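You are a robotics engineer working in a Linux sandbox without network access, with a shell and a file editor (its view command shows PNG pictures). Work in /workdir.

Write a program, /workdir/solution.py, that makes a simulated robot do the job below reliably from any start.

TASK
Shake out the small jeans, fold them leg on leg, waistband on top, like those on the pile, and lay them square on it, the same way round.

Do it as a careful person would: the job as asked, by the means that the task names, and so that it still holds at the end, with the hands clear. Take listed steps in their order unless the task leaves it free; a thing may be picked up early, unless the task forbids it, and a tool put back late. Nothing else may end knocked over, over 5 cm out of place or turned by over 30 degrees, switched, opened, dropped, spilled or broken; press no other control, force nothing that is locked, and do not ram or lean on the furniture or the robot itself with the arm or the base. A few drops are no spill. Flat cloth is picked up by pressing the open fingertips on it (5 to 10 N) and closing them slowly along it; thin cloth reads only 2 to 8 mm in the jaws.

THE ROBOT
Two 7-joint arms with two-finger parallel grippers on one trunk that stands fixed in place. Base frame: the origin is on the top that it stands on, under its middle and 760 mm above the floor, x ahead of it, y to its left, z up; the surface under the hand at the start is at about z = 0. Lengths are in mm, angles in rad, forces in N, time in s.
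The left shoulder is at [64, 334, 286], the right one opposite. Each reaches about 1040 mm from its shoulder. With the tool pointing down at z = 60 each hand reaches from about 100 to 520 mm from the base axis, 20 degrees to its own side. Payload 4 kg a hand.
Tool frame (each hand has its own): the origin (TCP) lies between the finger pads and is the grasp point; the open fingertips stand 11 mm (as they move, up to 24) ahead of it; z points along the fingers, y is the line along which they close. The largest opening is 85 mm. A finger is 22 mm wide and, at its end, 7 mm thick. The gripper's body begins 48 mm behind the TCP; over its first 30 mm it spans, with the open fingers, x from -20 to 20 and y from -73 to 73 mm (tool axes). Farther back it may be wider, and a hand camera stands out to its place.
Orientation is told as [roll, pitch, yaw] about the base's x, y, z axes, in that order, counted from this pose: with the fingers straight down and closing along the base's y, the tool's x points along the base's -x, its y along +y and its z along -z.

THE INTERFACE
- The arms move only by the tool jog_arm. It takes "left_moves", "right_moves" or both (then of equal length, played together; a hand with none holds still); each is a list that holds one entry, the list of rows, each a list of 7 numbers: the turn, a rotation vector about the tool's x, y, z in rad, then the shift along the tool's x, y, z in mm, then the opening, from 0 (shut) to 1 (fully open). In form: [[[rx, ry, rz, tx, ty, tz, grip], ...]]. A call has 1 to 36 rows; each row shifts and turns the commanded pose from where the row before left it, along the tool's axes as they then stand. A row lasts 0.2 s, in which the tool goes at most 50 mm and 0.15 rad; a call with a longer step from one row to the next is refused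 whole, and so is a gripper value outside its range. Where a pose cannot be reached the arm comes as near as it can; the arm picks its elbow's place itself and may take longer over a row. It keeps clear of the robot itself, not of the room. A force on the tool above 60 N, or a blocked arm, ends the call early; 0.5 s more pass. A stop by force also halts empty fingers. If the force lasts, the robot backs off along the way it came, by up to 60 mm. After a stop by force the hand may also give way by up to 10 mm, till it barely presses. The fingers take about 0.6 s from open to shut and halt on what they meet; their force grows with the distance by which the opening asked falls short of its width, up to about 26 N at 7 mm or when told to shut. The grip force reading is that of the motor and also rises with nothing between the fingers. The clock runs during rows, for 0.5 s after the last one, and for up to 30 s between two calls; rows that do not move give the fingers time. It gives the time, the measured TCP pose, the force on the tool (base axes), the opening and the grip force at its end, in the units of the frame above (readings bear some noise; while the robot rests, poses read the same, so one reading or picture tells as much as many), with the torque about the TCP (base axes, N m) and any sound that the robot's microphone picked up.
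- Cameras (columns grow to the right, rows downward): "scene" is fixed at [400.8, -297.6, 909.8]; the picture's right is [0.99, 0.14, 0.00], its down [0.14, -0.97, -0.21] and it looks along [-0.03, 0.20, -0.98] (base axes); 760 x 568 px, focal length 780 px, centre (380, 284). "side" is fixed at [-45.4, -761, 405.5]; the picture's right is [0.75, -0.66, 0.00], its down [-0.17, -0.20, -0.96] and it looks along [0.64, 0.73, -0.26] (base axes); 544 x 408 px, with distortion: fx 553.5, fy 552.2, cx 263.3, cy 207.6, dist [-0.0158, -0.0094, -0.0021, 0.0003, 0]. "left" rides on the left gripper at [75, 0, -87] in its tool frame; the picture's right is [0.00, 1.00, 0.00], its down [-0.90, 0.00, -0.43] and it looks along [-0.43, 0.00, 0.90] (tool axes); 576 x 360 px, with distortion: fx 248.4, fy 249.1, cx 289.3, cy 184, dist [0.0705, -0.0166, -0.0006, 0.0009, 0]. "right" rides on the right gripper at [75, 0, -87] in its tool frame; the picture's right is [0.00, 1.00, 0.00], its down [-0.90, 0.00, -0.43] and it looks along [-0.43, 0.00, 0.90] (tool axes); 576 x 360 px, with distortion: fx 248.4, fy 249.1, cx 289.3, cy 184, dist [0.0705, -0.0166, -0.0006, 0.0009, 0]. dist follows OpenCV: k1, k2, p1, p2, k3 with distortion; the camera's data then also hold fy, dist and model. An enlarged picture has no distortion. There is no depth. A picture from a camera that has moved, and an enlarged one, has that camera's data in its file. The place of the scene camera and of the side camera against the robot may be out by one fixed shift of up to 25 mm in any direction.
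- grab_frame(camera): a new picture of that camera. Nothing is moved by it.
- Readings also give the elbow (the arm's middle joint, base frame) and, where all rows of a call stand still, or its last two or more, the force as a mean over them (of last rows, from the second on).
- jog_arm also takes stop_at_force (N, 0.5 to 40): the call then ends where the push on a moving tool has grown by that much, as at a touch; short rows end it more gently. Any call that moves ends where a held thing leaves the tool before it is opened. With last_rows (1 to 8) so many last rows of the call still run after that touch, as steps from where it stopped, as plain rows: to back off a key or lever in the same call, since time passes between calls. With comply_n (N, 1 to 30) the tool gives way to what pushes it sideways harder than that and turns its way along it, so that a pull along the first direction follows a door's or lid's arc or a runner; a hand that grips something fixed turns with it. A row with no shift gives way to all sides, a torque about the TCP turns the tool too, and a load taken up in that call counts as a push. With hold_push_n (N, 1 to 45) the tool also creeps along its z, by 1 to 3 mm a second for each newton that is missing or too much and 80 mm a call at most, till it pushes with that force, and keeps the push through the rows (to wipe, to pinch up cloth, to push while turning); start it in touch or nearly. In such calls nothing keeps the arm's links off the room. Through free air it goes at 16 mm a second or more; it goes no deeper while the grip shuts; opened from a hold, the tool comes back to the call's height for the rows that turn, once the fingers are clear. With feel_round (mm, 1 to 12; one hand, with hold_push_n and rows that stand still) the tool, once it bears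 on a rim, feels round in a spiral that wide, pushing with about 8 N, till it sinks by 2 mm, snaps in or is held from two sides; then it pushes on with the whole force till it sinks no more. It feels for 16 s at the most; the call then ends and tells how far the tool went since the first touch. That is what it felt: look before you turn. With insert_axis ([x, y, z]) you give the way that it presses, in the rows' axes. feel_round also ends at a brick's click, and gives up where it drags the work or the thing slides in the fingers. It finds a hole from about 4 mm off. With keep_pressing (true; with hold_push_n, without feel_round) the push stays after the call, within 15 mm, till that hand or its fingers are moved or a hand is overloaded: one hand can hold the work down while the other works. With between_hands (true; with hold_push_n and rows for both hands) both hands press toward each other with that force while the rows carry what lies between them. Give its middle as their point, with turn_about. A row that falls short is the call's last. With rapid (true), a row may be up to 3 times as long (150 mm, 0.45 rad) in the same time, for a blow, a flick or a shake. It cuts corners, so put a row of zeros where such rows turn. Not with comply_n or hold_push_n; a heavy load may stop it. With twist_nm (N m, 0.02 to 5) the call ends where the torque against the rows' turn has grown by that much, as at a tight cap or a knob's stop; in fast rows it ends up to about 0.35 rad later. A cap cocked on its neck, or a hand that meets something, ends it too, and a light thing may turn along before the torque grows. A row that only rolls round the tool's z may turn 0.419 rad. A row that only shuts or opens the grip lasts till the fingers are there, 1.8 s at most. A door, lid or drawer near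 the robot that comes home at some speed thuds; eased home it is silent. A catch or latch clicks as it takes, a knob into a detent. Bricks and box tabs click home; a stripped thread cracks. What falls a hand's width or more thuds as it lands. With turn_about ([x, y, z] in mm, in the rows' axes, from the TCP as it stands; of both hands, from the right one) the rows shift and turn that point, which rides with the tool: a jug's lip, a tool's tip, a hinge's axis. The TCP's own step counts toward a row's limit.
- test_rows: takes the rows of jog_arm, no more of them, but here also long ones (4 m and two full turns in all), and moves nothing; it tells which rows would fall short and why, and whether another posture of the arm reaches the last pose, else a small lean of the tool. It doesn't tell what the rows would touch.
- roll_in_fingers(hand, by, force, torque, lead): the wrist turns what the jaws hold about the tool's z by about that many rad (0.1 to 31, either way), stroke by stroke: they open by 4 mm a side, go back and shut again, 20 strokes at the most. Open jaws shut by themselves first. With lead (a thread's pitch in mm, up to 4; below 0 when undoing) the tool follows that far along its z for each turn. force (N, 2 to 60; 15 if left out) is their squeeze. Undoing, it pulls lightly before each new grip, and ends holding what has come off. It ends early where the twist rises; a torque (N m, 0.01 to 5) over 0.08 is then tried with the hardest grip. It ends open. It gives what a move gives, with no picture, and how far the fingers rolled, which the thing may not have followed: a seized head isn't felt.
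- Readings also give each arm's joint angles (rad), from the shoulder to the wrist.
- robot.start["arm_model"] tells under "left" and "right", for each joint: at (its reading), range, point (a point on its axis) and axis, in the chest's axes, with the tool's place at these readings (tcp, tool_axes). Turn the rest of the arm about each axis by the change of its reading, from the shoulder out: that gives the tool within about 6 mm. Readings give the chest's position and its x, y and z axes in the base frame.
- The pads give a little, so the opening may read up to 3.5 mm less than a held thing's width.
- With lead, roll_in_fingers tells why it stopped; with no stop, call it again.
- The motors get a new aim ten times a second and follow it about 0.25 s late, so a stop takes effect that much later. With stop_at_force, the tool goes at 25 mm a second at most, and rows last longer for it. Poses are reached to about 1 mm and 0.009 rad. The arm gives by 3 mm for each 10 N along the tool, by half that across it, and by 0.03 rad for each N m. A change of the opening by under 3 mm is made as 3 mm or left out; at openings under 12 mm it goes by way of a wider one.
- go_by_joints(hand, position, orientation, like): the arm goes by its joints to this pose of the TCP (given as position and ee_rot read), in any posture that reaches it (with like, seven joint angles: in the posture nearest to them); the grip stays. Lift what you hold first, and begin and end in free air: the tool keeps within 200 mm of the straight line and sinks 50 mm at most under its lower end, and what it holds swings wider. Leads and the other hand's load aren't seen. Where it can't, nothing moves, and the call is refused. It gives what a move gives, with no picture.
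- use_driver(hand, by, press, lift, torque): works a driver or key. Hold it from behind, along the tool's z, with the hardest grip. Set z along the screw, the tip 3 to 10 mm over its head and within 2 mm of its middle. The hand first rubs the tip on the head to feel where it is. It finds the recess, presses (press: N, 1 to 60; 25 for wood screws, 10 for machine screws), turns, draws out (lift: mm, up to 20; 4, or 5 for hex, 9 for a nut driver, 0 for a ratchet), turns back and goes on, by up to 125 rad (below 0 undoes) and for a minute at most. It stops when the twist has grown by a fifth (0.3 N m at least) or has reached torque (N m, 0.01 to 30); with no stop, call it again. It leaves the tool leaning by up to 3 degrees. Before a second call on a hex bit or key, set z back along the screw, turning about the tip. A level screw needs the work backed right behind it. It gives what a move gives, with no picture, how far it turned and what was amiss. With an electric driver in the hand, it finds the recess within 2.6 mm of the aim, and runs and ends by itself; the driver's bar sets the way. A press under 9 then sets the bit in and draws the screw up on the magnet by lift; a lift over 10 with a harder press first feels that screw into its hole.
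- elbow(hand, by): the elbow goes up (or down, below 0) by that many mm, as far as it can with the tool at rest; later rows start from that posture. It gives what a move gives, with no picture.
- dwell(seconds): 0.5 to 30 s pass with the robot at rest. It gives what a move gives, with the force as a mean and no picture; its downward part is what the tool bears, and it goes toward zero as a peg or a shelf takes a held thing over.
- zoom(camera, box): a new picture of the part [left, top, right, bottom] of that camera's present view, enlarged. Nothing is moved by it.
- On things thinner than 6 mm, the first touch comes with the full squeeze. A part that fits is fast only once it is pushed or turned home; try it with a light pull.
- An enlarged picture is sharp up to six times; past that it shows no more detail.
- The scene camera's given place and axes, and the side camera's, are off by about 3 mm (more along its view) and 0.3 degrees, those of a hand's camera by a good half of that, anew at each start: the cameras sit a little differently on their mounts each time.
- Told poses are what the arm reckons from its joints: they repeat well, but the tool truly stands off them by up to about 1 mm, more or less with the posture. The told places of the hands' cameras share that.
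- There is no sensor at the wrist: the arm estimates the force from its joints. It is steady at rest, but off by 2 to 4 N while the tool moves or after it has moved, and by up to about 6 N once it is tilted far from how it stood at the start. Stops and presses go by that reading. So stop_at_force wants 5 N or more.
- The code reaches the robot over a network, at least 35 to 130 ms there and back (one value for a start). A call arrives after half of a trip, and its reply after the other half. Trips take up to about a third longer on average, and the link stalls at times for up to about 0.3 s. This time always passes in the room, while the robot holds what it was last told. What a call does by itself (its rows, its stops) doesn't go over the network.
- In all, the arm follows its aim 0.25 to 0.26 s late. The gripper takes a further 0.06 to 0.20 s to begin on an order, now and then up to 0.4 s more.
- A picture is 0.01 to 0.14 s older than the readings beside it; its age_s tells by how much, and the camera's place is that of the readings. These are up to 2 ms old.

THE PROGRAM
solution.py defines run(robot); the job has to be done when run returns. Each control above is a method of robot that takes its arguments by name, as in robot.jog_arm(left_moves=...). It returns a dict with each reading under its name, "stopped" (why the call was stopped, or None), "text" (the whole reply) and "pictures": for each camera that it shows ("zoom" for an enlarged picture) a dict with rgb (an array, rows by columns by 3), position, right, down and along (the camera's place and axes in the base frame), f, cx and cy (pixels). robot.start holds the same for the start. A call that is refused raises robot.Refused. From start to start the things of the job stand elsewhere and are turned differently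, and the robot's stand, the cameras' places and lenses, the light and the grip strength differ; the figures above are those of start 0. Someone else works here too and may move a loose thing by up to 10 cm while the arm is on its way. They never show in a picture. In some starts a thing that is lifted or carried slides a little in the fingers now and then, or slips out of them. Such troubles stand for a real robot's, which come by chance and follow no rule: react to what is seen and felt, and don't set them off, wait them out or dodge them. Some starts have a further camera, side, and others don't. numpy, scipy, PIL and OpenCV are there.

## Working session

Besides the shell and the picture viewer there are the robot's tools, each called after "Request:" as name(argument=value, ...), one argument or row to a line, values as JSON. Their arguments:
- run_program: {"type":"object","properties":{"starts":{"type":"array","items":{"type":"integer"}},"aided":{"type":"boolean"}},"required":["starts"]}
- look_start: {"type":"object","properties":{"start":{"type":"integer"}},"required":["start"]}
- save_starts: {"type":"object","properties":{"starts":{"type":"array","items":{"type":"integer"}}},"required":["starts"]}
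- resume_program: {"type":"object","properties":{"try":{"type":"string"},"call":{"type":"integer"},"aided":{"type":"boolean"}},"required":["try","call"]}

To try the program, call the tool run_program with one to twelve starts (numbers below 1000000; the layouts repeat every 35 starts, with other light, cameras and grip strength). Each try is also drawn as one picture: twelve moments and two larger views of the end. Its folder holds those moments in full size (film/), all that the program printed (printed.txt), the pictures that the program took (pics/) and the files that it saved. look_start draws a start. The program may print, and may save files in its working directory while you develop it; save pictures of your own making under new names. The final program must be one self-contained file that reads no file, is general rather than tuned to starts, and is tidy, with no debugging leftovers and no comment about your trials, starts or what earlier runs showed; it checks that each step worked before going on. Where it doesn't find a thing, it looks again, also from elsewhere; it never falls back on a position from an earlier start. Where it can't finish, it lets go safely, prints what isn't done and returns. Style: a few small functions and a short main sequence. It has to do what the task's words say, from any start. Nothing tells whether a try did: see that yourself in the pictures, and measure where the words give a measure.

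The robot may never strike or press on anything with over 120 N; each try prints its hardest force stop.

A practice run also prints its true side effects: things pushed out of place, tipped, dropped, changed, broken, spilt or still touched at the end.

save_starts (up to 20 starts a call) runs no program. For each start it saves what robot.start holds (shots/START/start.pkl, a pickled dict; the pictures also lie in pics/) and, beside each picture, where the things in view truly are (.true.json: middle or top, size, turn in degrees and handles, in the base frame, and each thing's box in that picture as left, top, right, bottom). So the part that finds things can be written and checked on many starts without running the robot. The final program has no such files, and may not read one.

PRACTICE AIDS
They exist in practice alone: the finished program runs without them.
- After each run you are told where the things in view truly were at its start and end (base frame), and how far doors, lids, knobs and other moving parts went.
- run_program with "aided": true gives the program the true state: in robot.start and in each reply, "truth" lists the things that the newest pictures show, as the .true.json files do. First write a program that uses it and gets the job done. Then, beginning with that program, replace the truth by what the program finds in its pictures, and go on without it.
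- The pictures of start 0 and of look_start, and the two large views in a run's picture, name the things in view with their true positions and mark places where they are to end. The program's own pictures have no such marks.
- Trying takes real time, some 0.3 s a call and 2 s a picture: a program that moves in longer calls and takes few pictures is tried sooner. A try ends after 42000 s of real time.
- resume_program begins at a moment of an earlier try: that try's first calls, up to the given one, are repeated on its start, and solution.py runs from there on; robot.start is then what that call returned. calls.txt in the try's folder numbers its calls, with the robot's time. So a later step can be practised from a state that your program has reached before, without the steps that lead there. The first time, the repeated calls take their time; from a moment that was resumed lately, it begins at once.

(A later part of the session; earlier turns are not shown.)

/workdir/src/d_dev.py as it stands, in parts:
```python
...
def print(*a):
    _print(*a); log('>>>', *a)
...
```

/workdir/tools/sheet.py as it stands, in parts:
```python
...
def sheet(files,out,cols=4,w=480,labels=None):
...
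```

View /workdir/runs/019_start218/film.png

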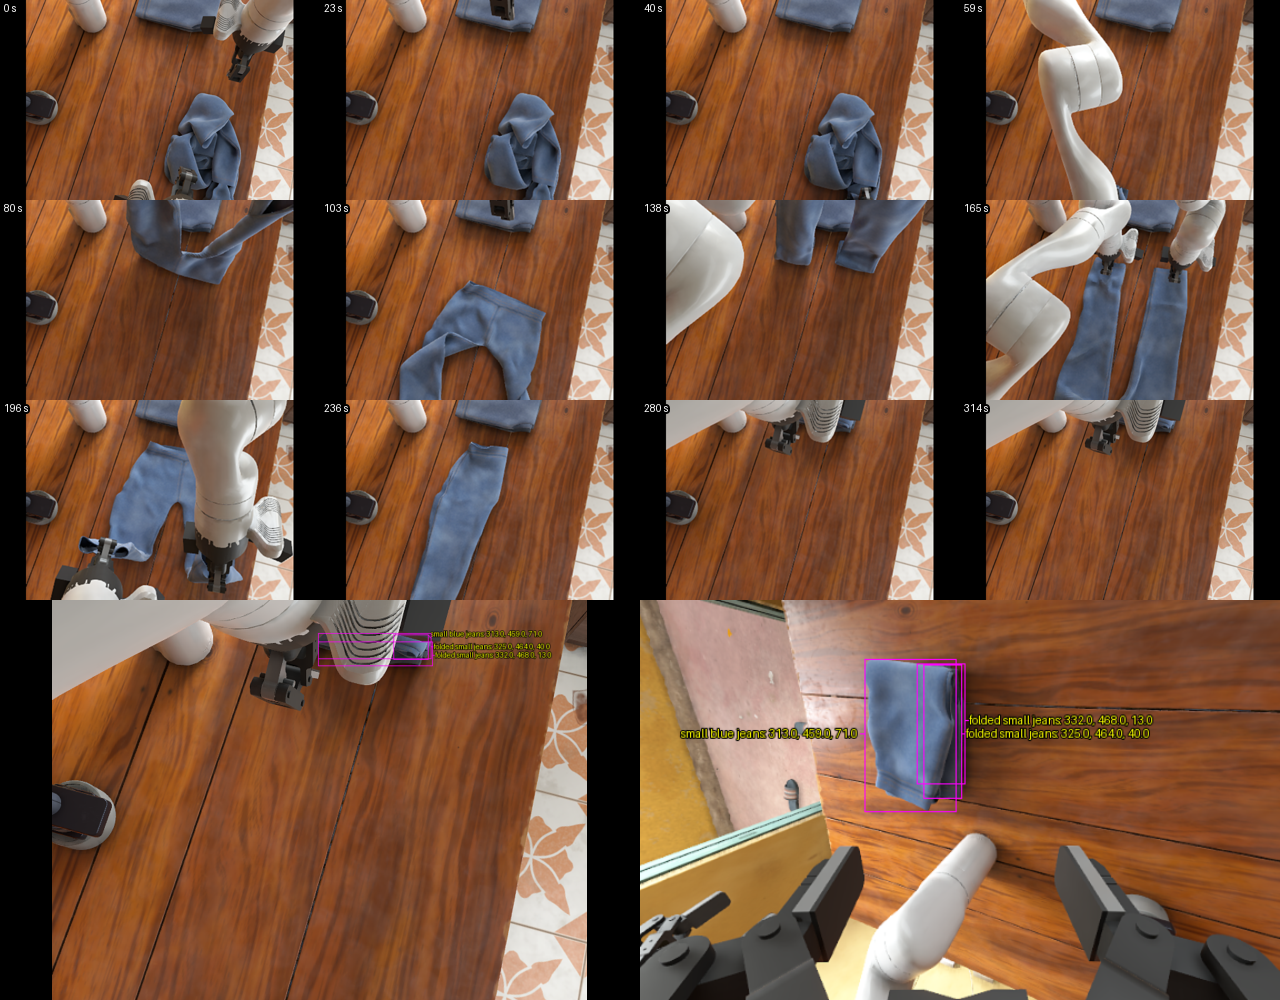

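```bash
cd /workdir && ls runs/019_start218/film; python3 -c "
import cv2
for f in ['film.png']:
    print(cv2.imread('runs/019_start218/'+f).shape)
"; cat runs/019_start214/printed.txt; mkdir -p keep && cp -r runs/019_* keep/ ; du -sh keep
```

```text
00_0s.png
01_23s.png
02_40s.png
03_59s.png
04_80s.png
05_103s.png
06_138s.png
07_165s.png
08_196s.png
09_236s.png
10_280s.png
11_314s.png
(1000, 1280, 3)
Shaking again: the jeans do not lie flat
Pinching again: the jeans slipped from a hand
This attempt failed: a hand did not get to its place
This attempt failed: the waistband does not lie open
This attempt failed: stopped in row 9 (left hand): the arm was blocked (arm near the robot's body); the commanded pose is now the measured one
Not done: the jeans do not lie neatly folded on the pile.
228M	keep
```

```bash
cd /workdir && cat > tools/all.py <<'E'
import sys,glob,os,re; sys.path.insert(0,'/workdir/tools')
from lib import *; from sheet import sheet
def pics(run):
    calls=[l.split() for l in open(f'/workdir/keep/{run}/calls.txt')]
    grabs=[c for c in calls if c[3]=='grab_frame']
    files=sorted(f for f in glob.glob(f'/workdir/keep/{run}/pics/*.png') if not os.path.basename(f).startswith('000'))
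    return list(zip(grabs,files)),len(grabs),len(files)
if __name__=='__main__':
    run=sys.argv[1]; a,b=(int(x) for x in sys.argv[2:4]) if len(sys.argv)>2 else (0,999)
    P,n,m=pics(run); print(n,m)
    P=[(c,f) for c,f in P if a<=int(c[0])<=b]
    ims=[cv2.imread(f)[:300,90:490] for c,f in P]
    sheet(ims,'/workdir/viz/a.png',8,240,[f'#{c[0]} {float(c[1]):.0f}s {os.path.basename(f)[4]}' for c,f in P])
E
python3 tools/all.py 019_start214; cp viz/a.png viz/a214.png;  python3 tools/all.py 019_start222; cp viz/a.png viz/a222.png
```

```text
61 61
81 81
```

View /workdir/viz/a214.png

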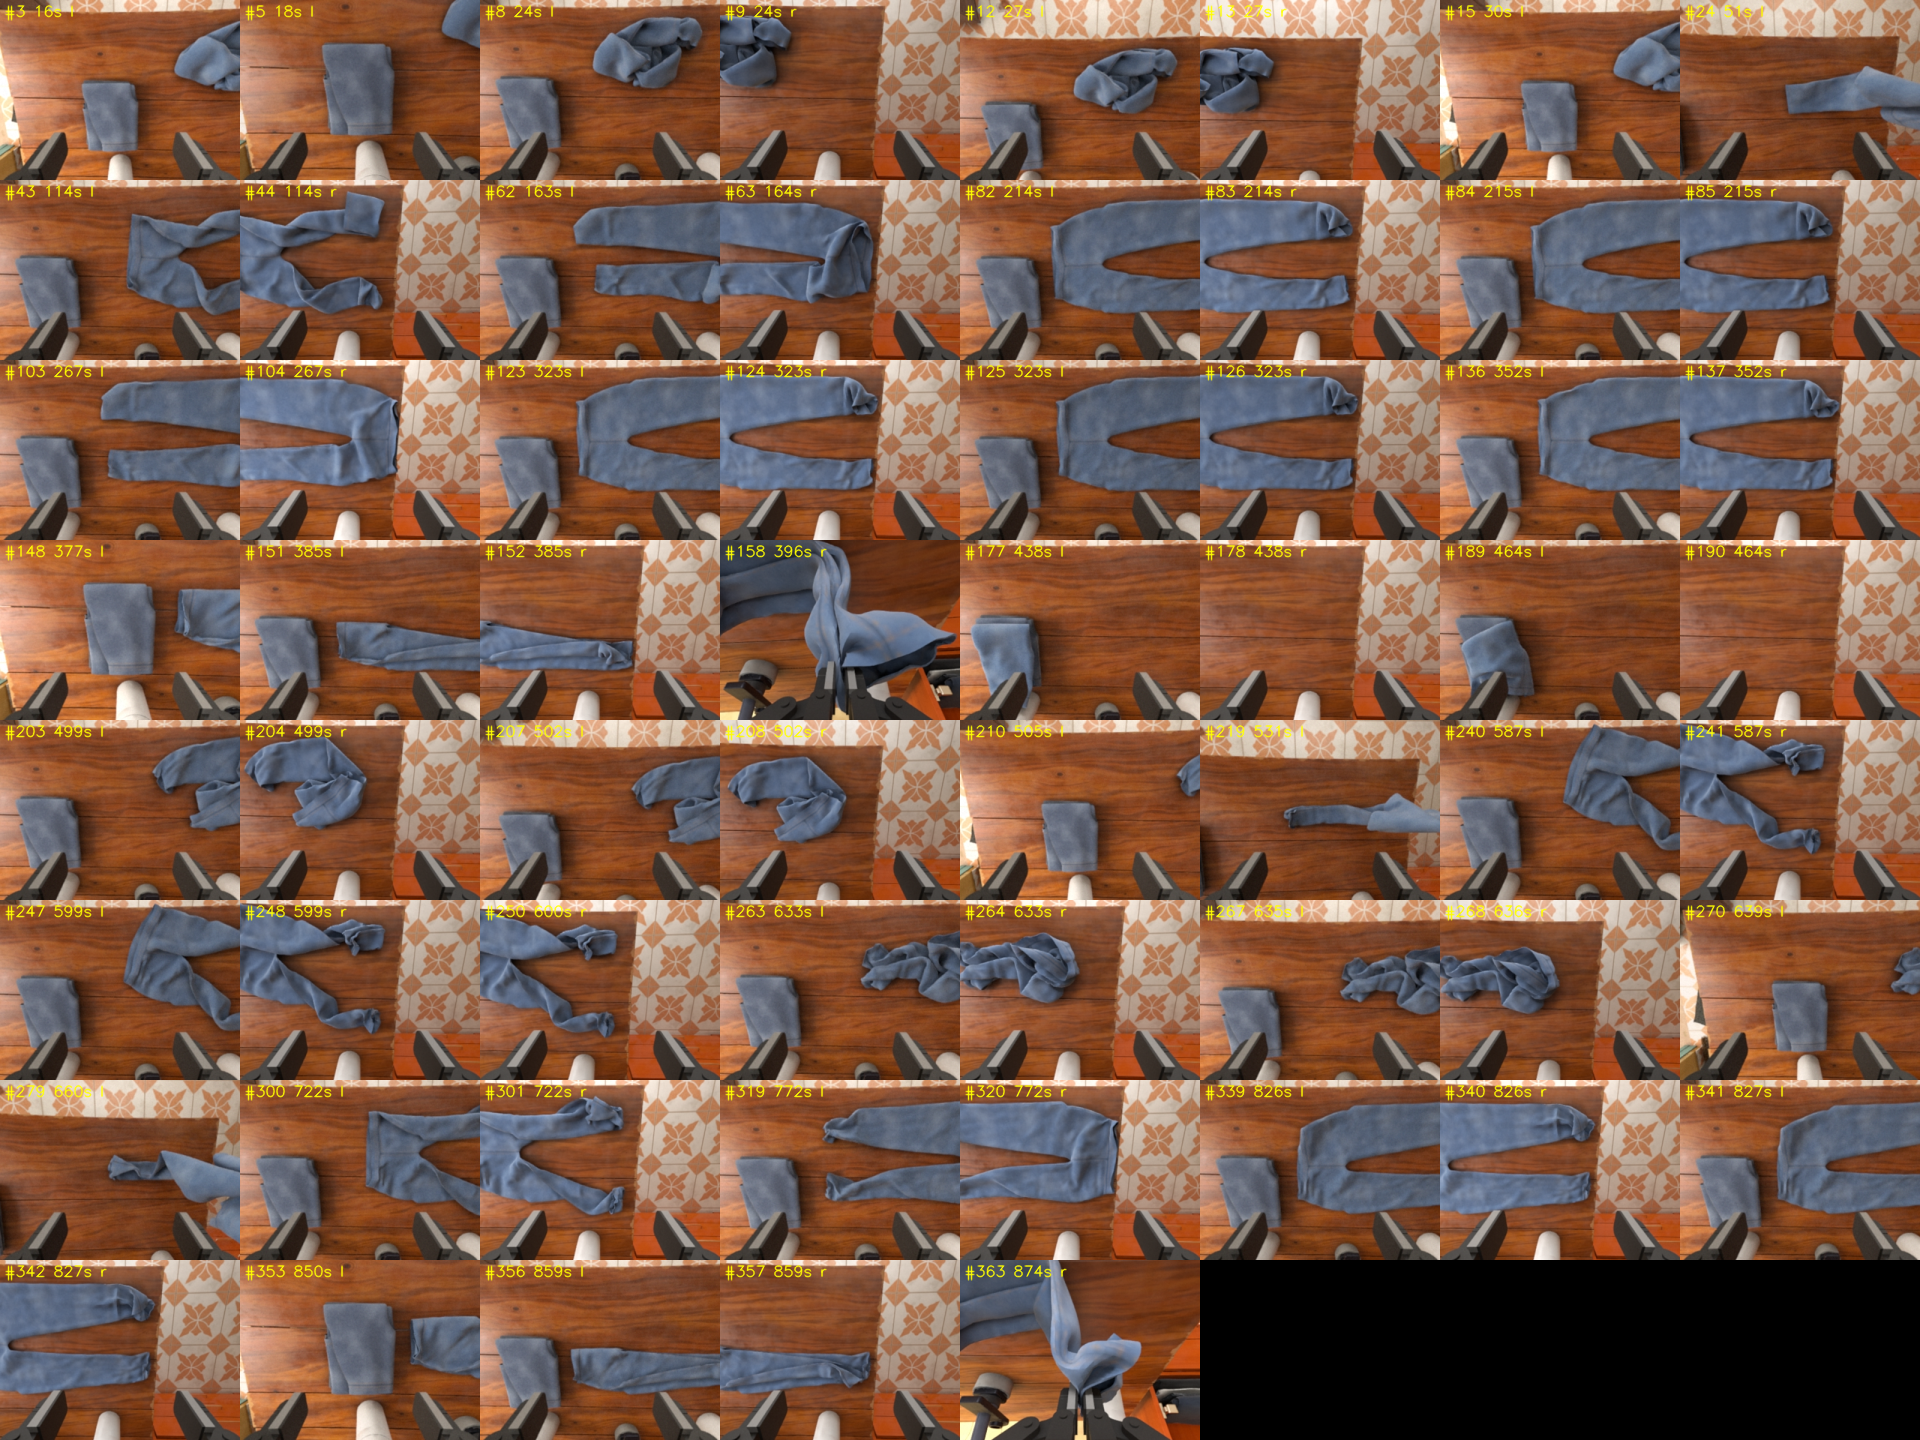

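View /workdir/viz/a222.png

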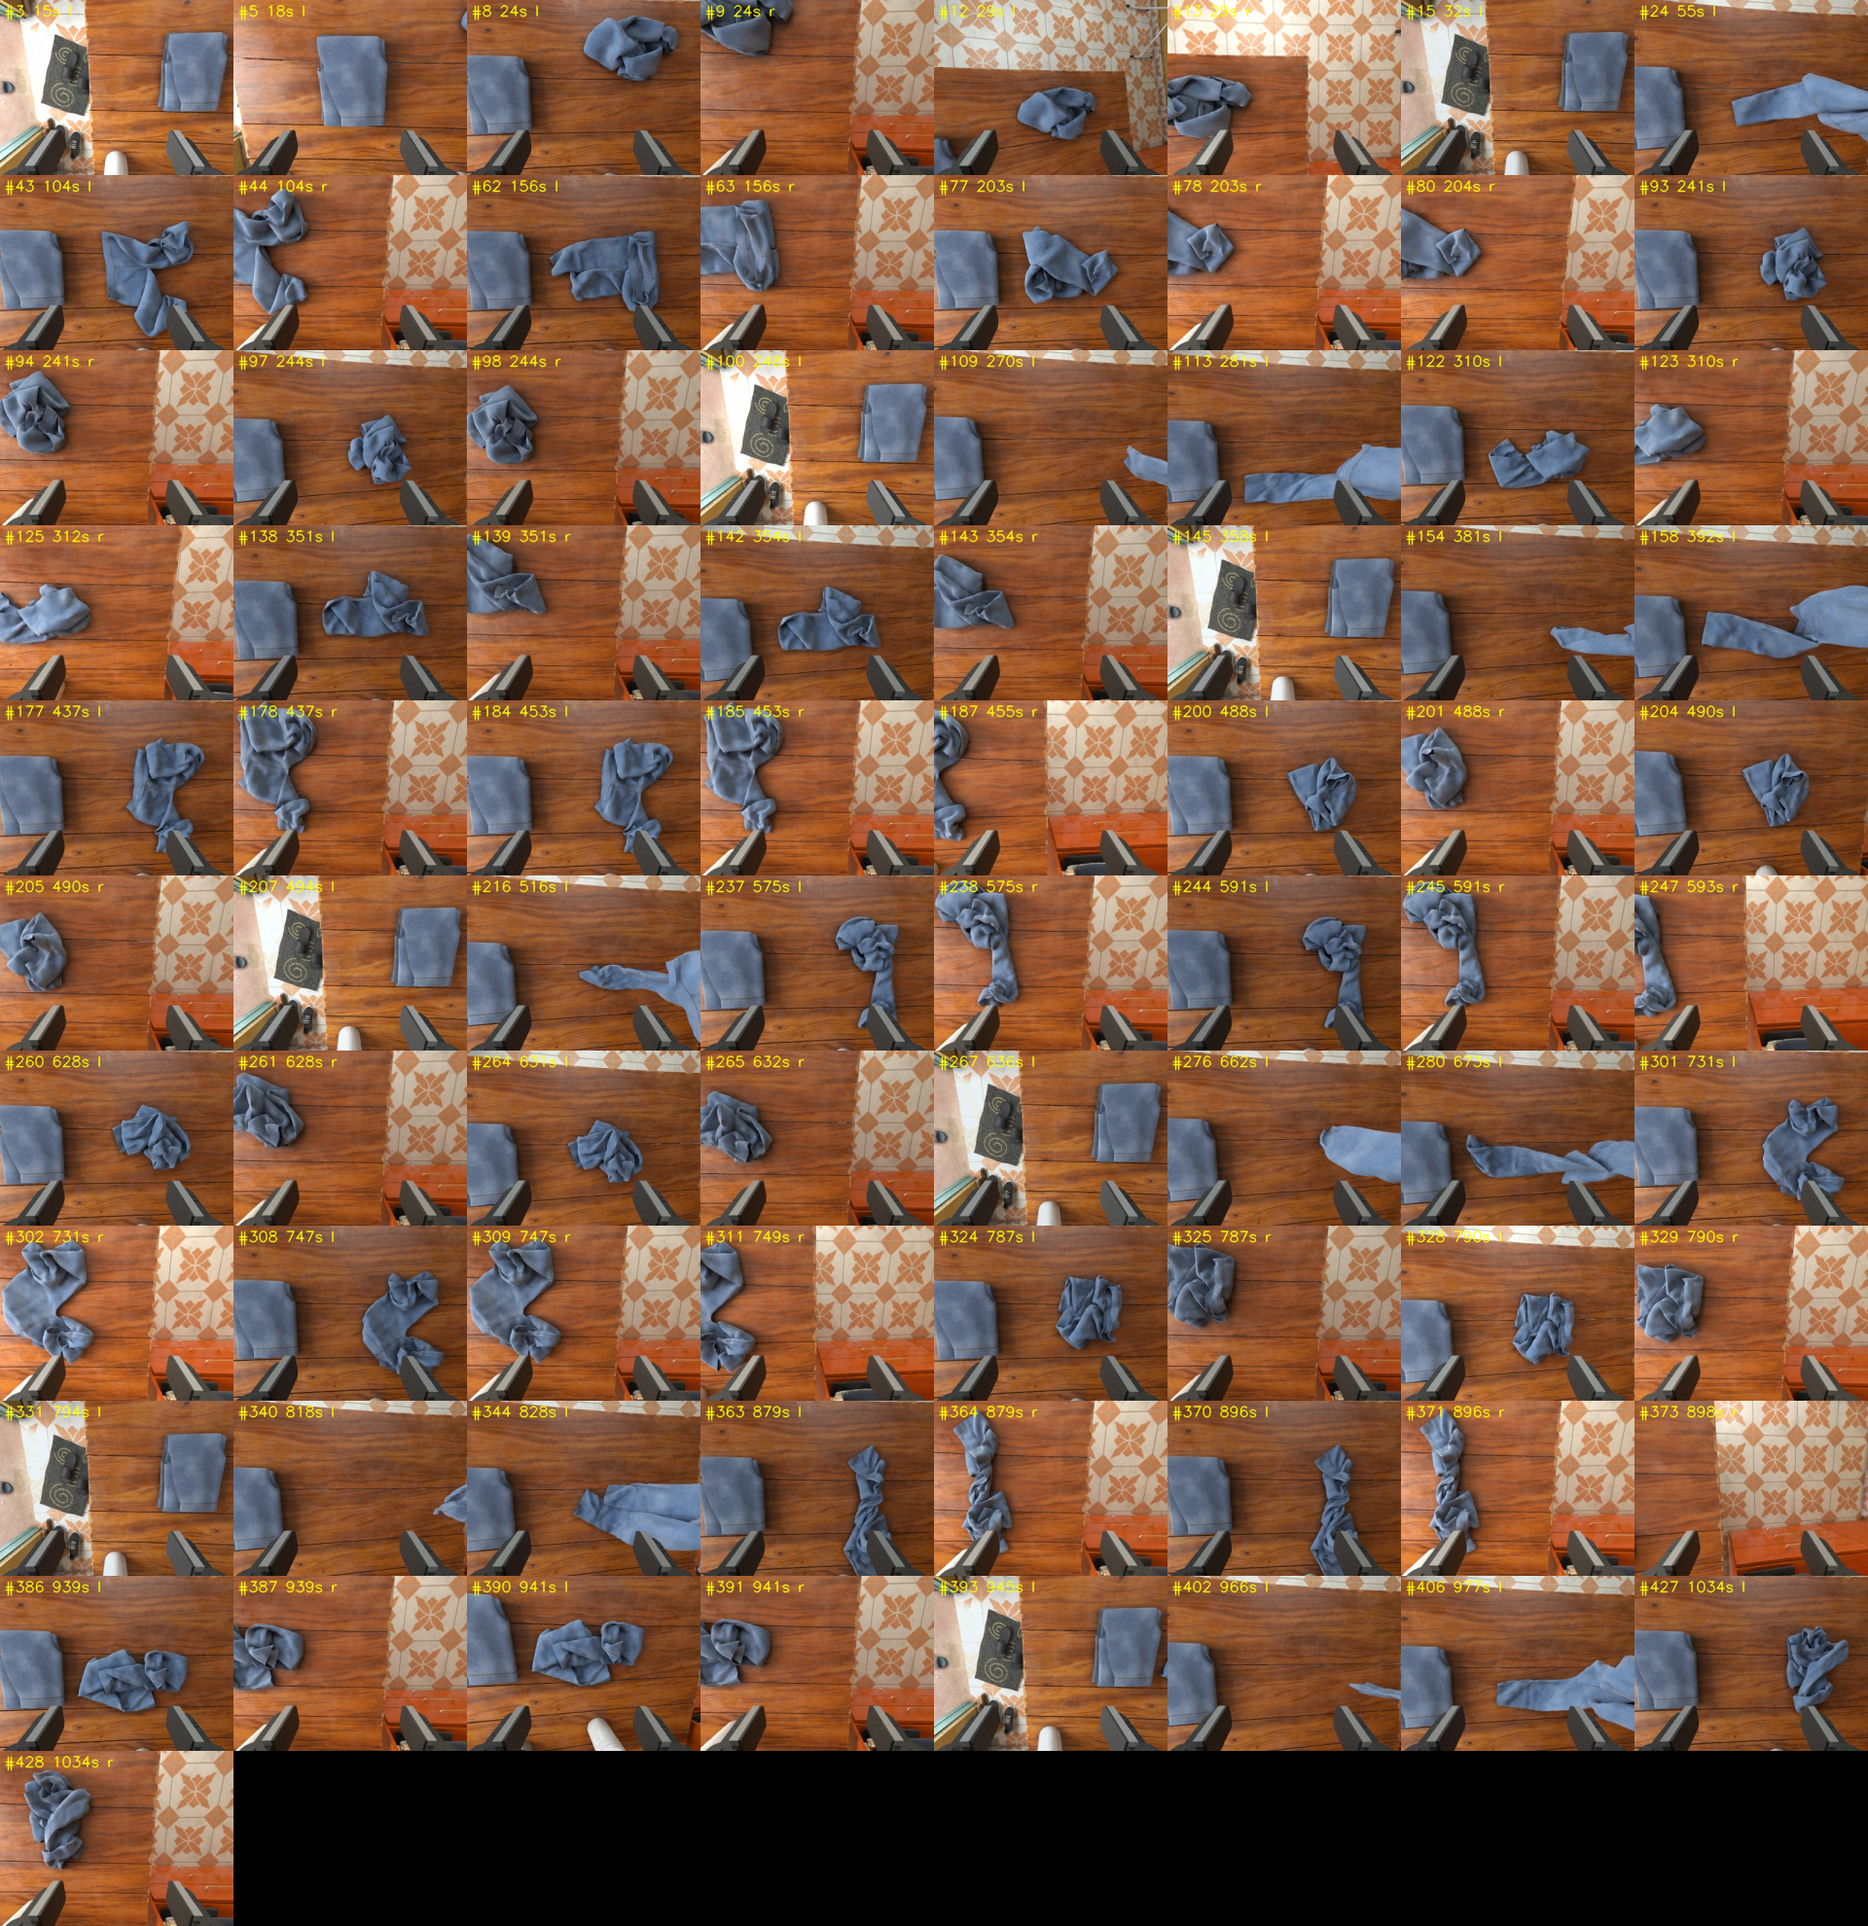

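```bash
cd /workdir && for s in 210 211 212 213 215 217 218 223; do python3 tools/all.py 019_start$s; cp viz/a.png viz/a$s.png; done; cat tools/mock.py tools/kin.py
```

```text
34 34
76 76
34 34
68 68
93 93
86 86
24 24
26 26
import sys,copy,numpy as np,json
sys.path.insert(0,'/workdir/tools')
from lib import *; from kin import Arm
class Mock:
    class Refused(Exception): pass
    def __init__(s,n):
        s.start=start(n); s.r=dict(s.start); s.arm={h:Arm(s.start,h) for h in('left','right')}
        s.q={h:np.array(s.start[h+'_joint angles']) for h in s.arm}; s.t=0; s.trace=[]; s.bad=[]; s.gapmin=1e9
        th={}
        for c in s.start['pictures']:
            for t in json.load(open(f'/workdir/shots/{n}/pics/000_{c}.true.json'))['things']: th[tuple(t['centre'])]=t
        s.start['truth']=list(th.values())
    def jog_arm(s,left_moves=None,right_moves=None,rapid=False,**kw):
        r=dict(s.r); k=3 if rapid else 1
        for h,m in(('left',left_moves),('right',right_moves)):
            if not m: continue
            assert len(m[0])<=36
            p=np.array(r[h+'_position']); R=Rot.from_euler('xyz',r[h+'_ee_rot']).as_matrix()@R0; n=len(m[0])
            for i,row in enumerate(m[0]):
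                assert np.linalg.norm(row[3:6])<=50*k+1e-6 and np.linalg.norm(row[:3])<=.15*k+1e-6 and 0<=row[6]<=1,row
                p=p+R@row[3:6]; R=R@Rot.from_rotvec(row[:3]).as_matrix()
                q=s.q[h].copy(); q[2]*=.985
                s.q[h],e=s.arm[h].ik(p,R,q)
                s.trace.append((round(s.t),h,*s.arm[h].fk(s.q[h])[2][3].round()))
                if e>.01: s.bad.append((round(s.t,1),h,i,round(float(e*300)),np.round(s.q[h],1).tolist()))
            r[h+'_position']=p.round(1).tolist(); r[h+'_ee_rot']=Rot.from_matrix(R@R0).as_euler('xyz').tolist()
            r[h+'_elbow']=s.arm[h].fk(s.q[h])[2][3].tolist(); r[h+'_joint angles']=s.q[h].tolist(); r[h+'_grip_width']=round(max(7,row[6]*85),1)
        s.t+=.2*n+.55; r['time_s']=s.t; s.r=r; return r
    def go_by_joints(s,hand,position,orientation,like):
        r=dict(s.r); s.q[hand],e=s.arm[hand].ik(np.array(position),Rot.from_euler('xyz',orientation).as_matrix()@R0,like); assert e<.01
        r[hand+'_elbow']=s.arm[hand].fk(s.q[hand])[2][3].tolist(); r[hand+'_position']=position; r[hand+'_ee_rot']=orientation; r[hand+'_joint angles']=s.q[hand].tolist(); s.t+=3; r['time_s']=s.t; s.r=r; return r
    def grab_frame(s,camera):
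        return {'pictures':{camera:s.start['pictures'][camera]},'truth':[]}
    def dwell(s,seconds): s.t+=seconds; return s.r
    def elbow(s,hand,by): return s.r
import numpy as np
from scipy.spatial.transform import Rotation as Rot
R0=np.diag([-1.,1,-1])
def rv(v):
    t=np.linalg.norm(v)
    if t<1e-12: return np.eye(3)
    k=v/t; K=np.array([[0,-k[2],k[1]],[k[2],0,-k[0]],[-k[1],k[0],0]])
    return np.eye(3)+np.sin(t)*K+(1-np.cos(t))*K@K
class Arm:
    def __init__(s,start,h):
        m=start['arm_model'][h]; c=np.array(start['chest position'])
        s.at=np.array(m['at']); s.rng=np.array(m['range']); s.P=np.array(m['point'])+c; s.A=np.array(m['axis']); s.A/=np.linalg.norm(s.A,axis=1)[:,None]
        s.tcp=np.array(m['tcp'])+c; s.R=np.array(m['tool_axes']).T
    def fk(s,q):
        R=np.eye(3); t=np.zeros(3); P=[];A=[]
        for i in range(7):
            p=R@s.P[i]+t; a=R@s.A[i]; P.append(p);A.append(a)
            Q=rv(a*(q[i]-s.at[i])); R=Q@R; t=Q@(t-p)+p
        return R@s.tcp+t,R@s.R,np.array(P),np.array(A)
    def ik(s,p,R,q,it=60):
        q=np.array(q,float)
        for _ in range(it):
            t,Q,P,A=s.fk(q)
            e=np.r_[(p-t)/300,Rot.from_matrix(R@Q.T).as_rotvec()]
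            if np.abs(e).max()<2e-3: break
            J=np.vstack([np.cross(A,t-P).T/300,A.T])
            dq=J.T@np.linalg.solve(J@J.T+1e-3*np.eye(6),e)
            dq*=min(1,0.3/np.abs(dq).max())
            q=np.clip(q+dq,s.rng[:,0]+.03,s.rng[:,1]-.03)
        return q,np.abs(e).max()
```

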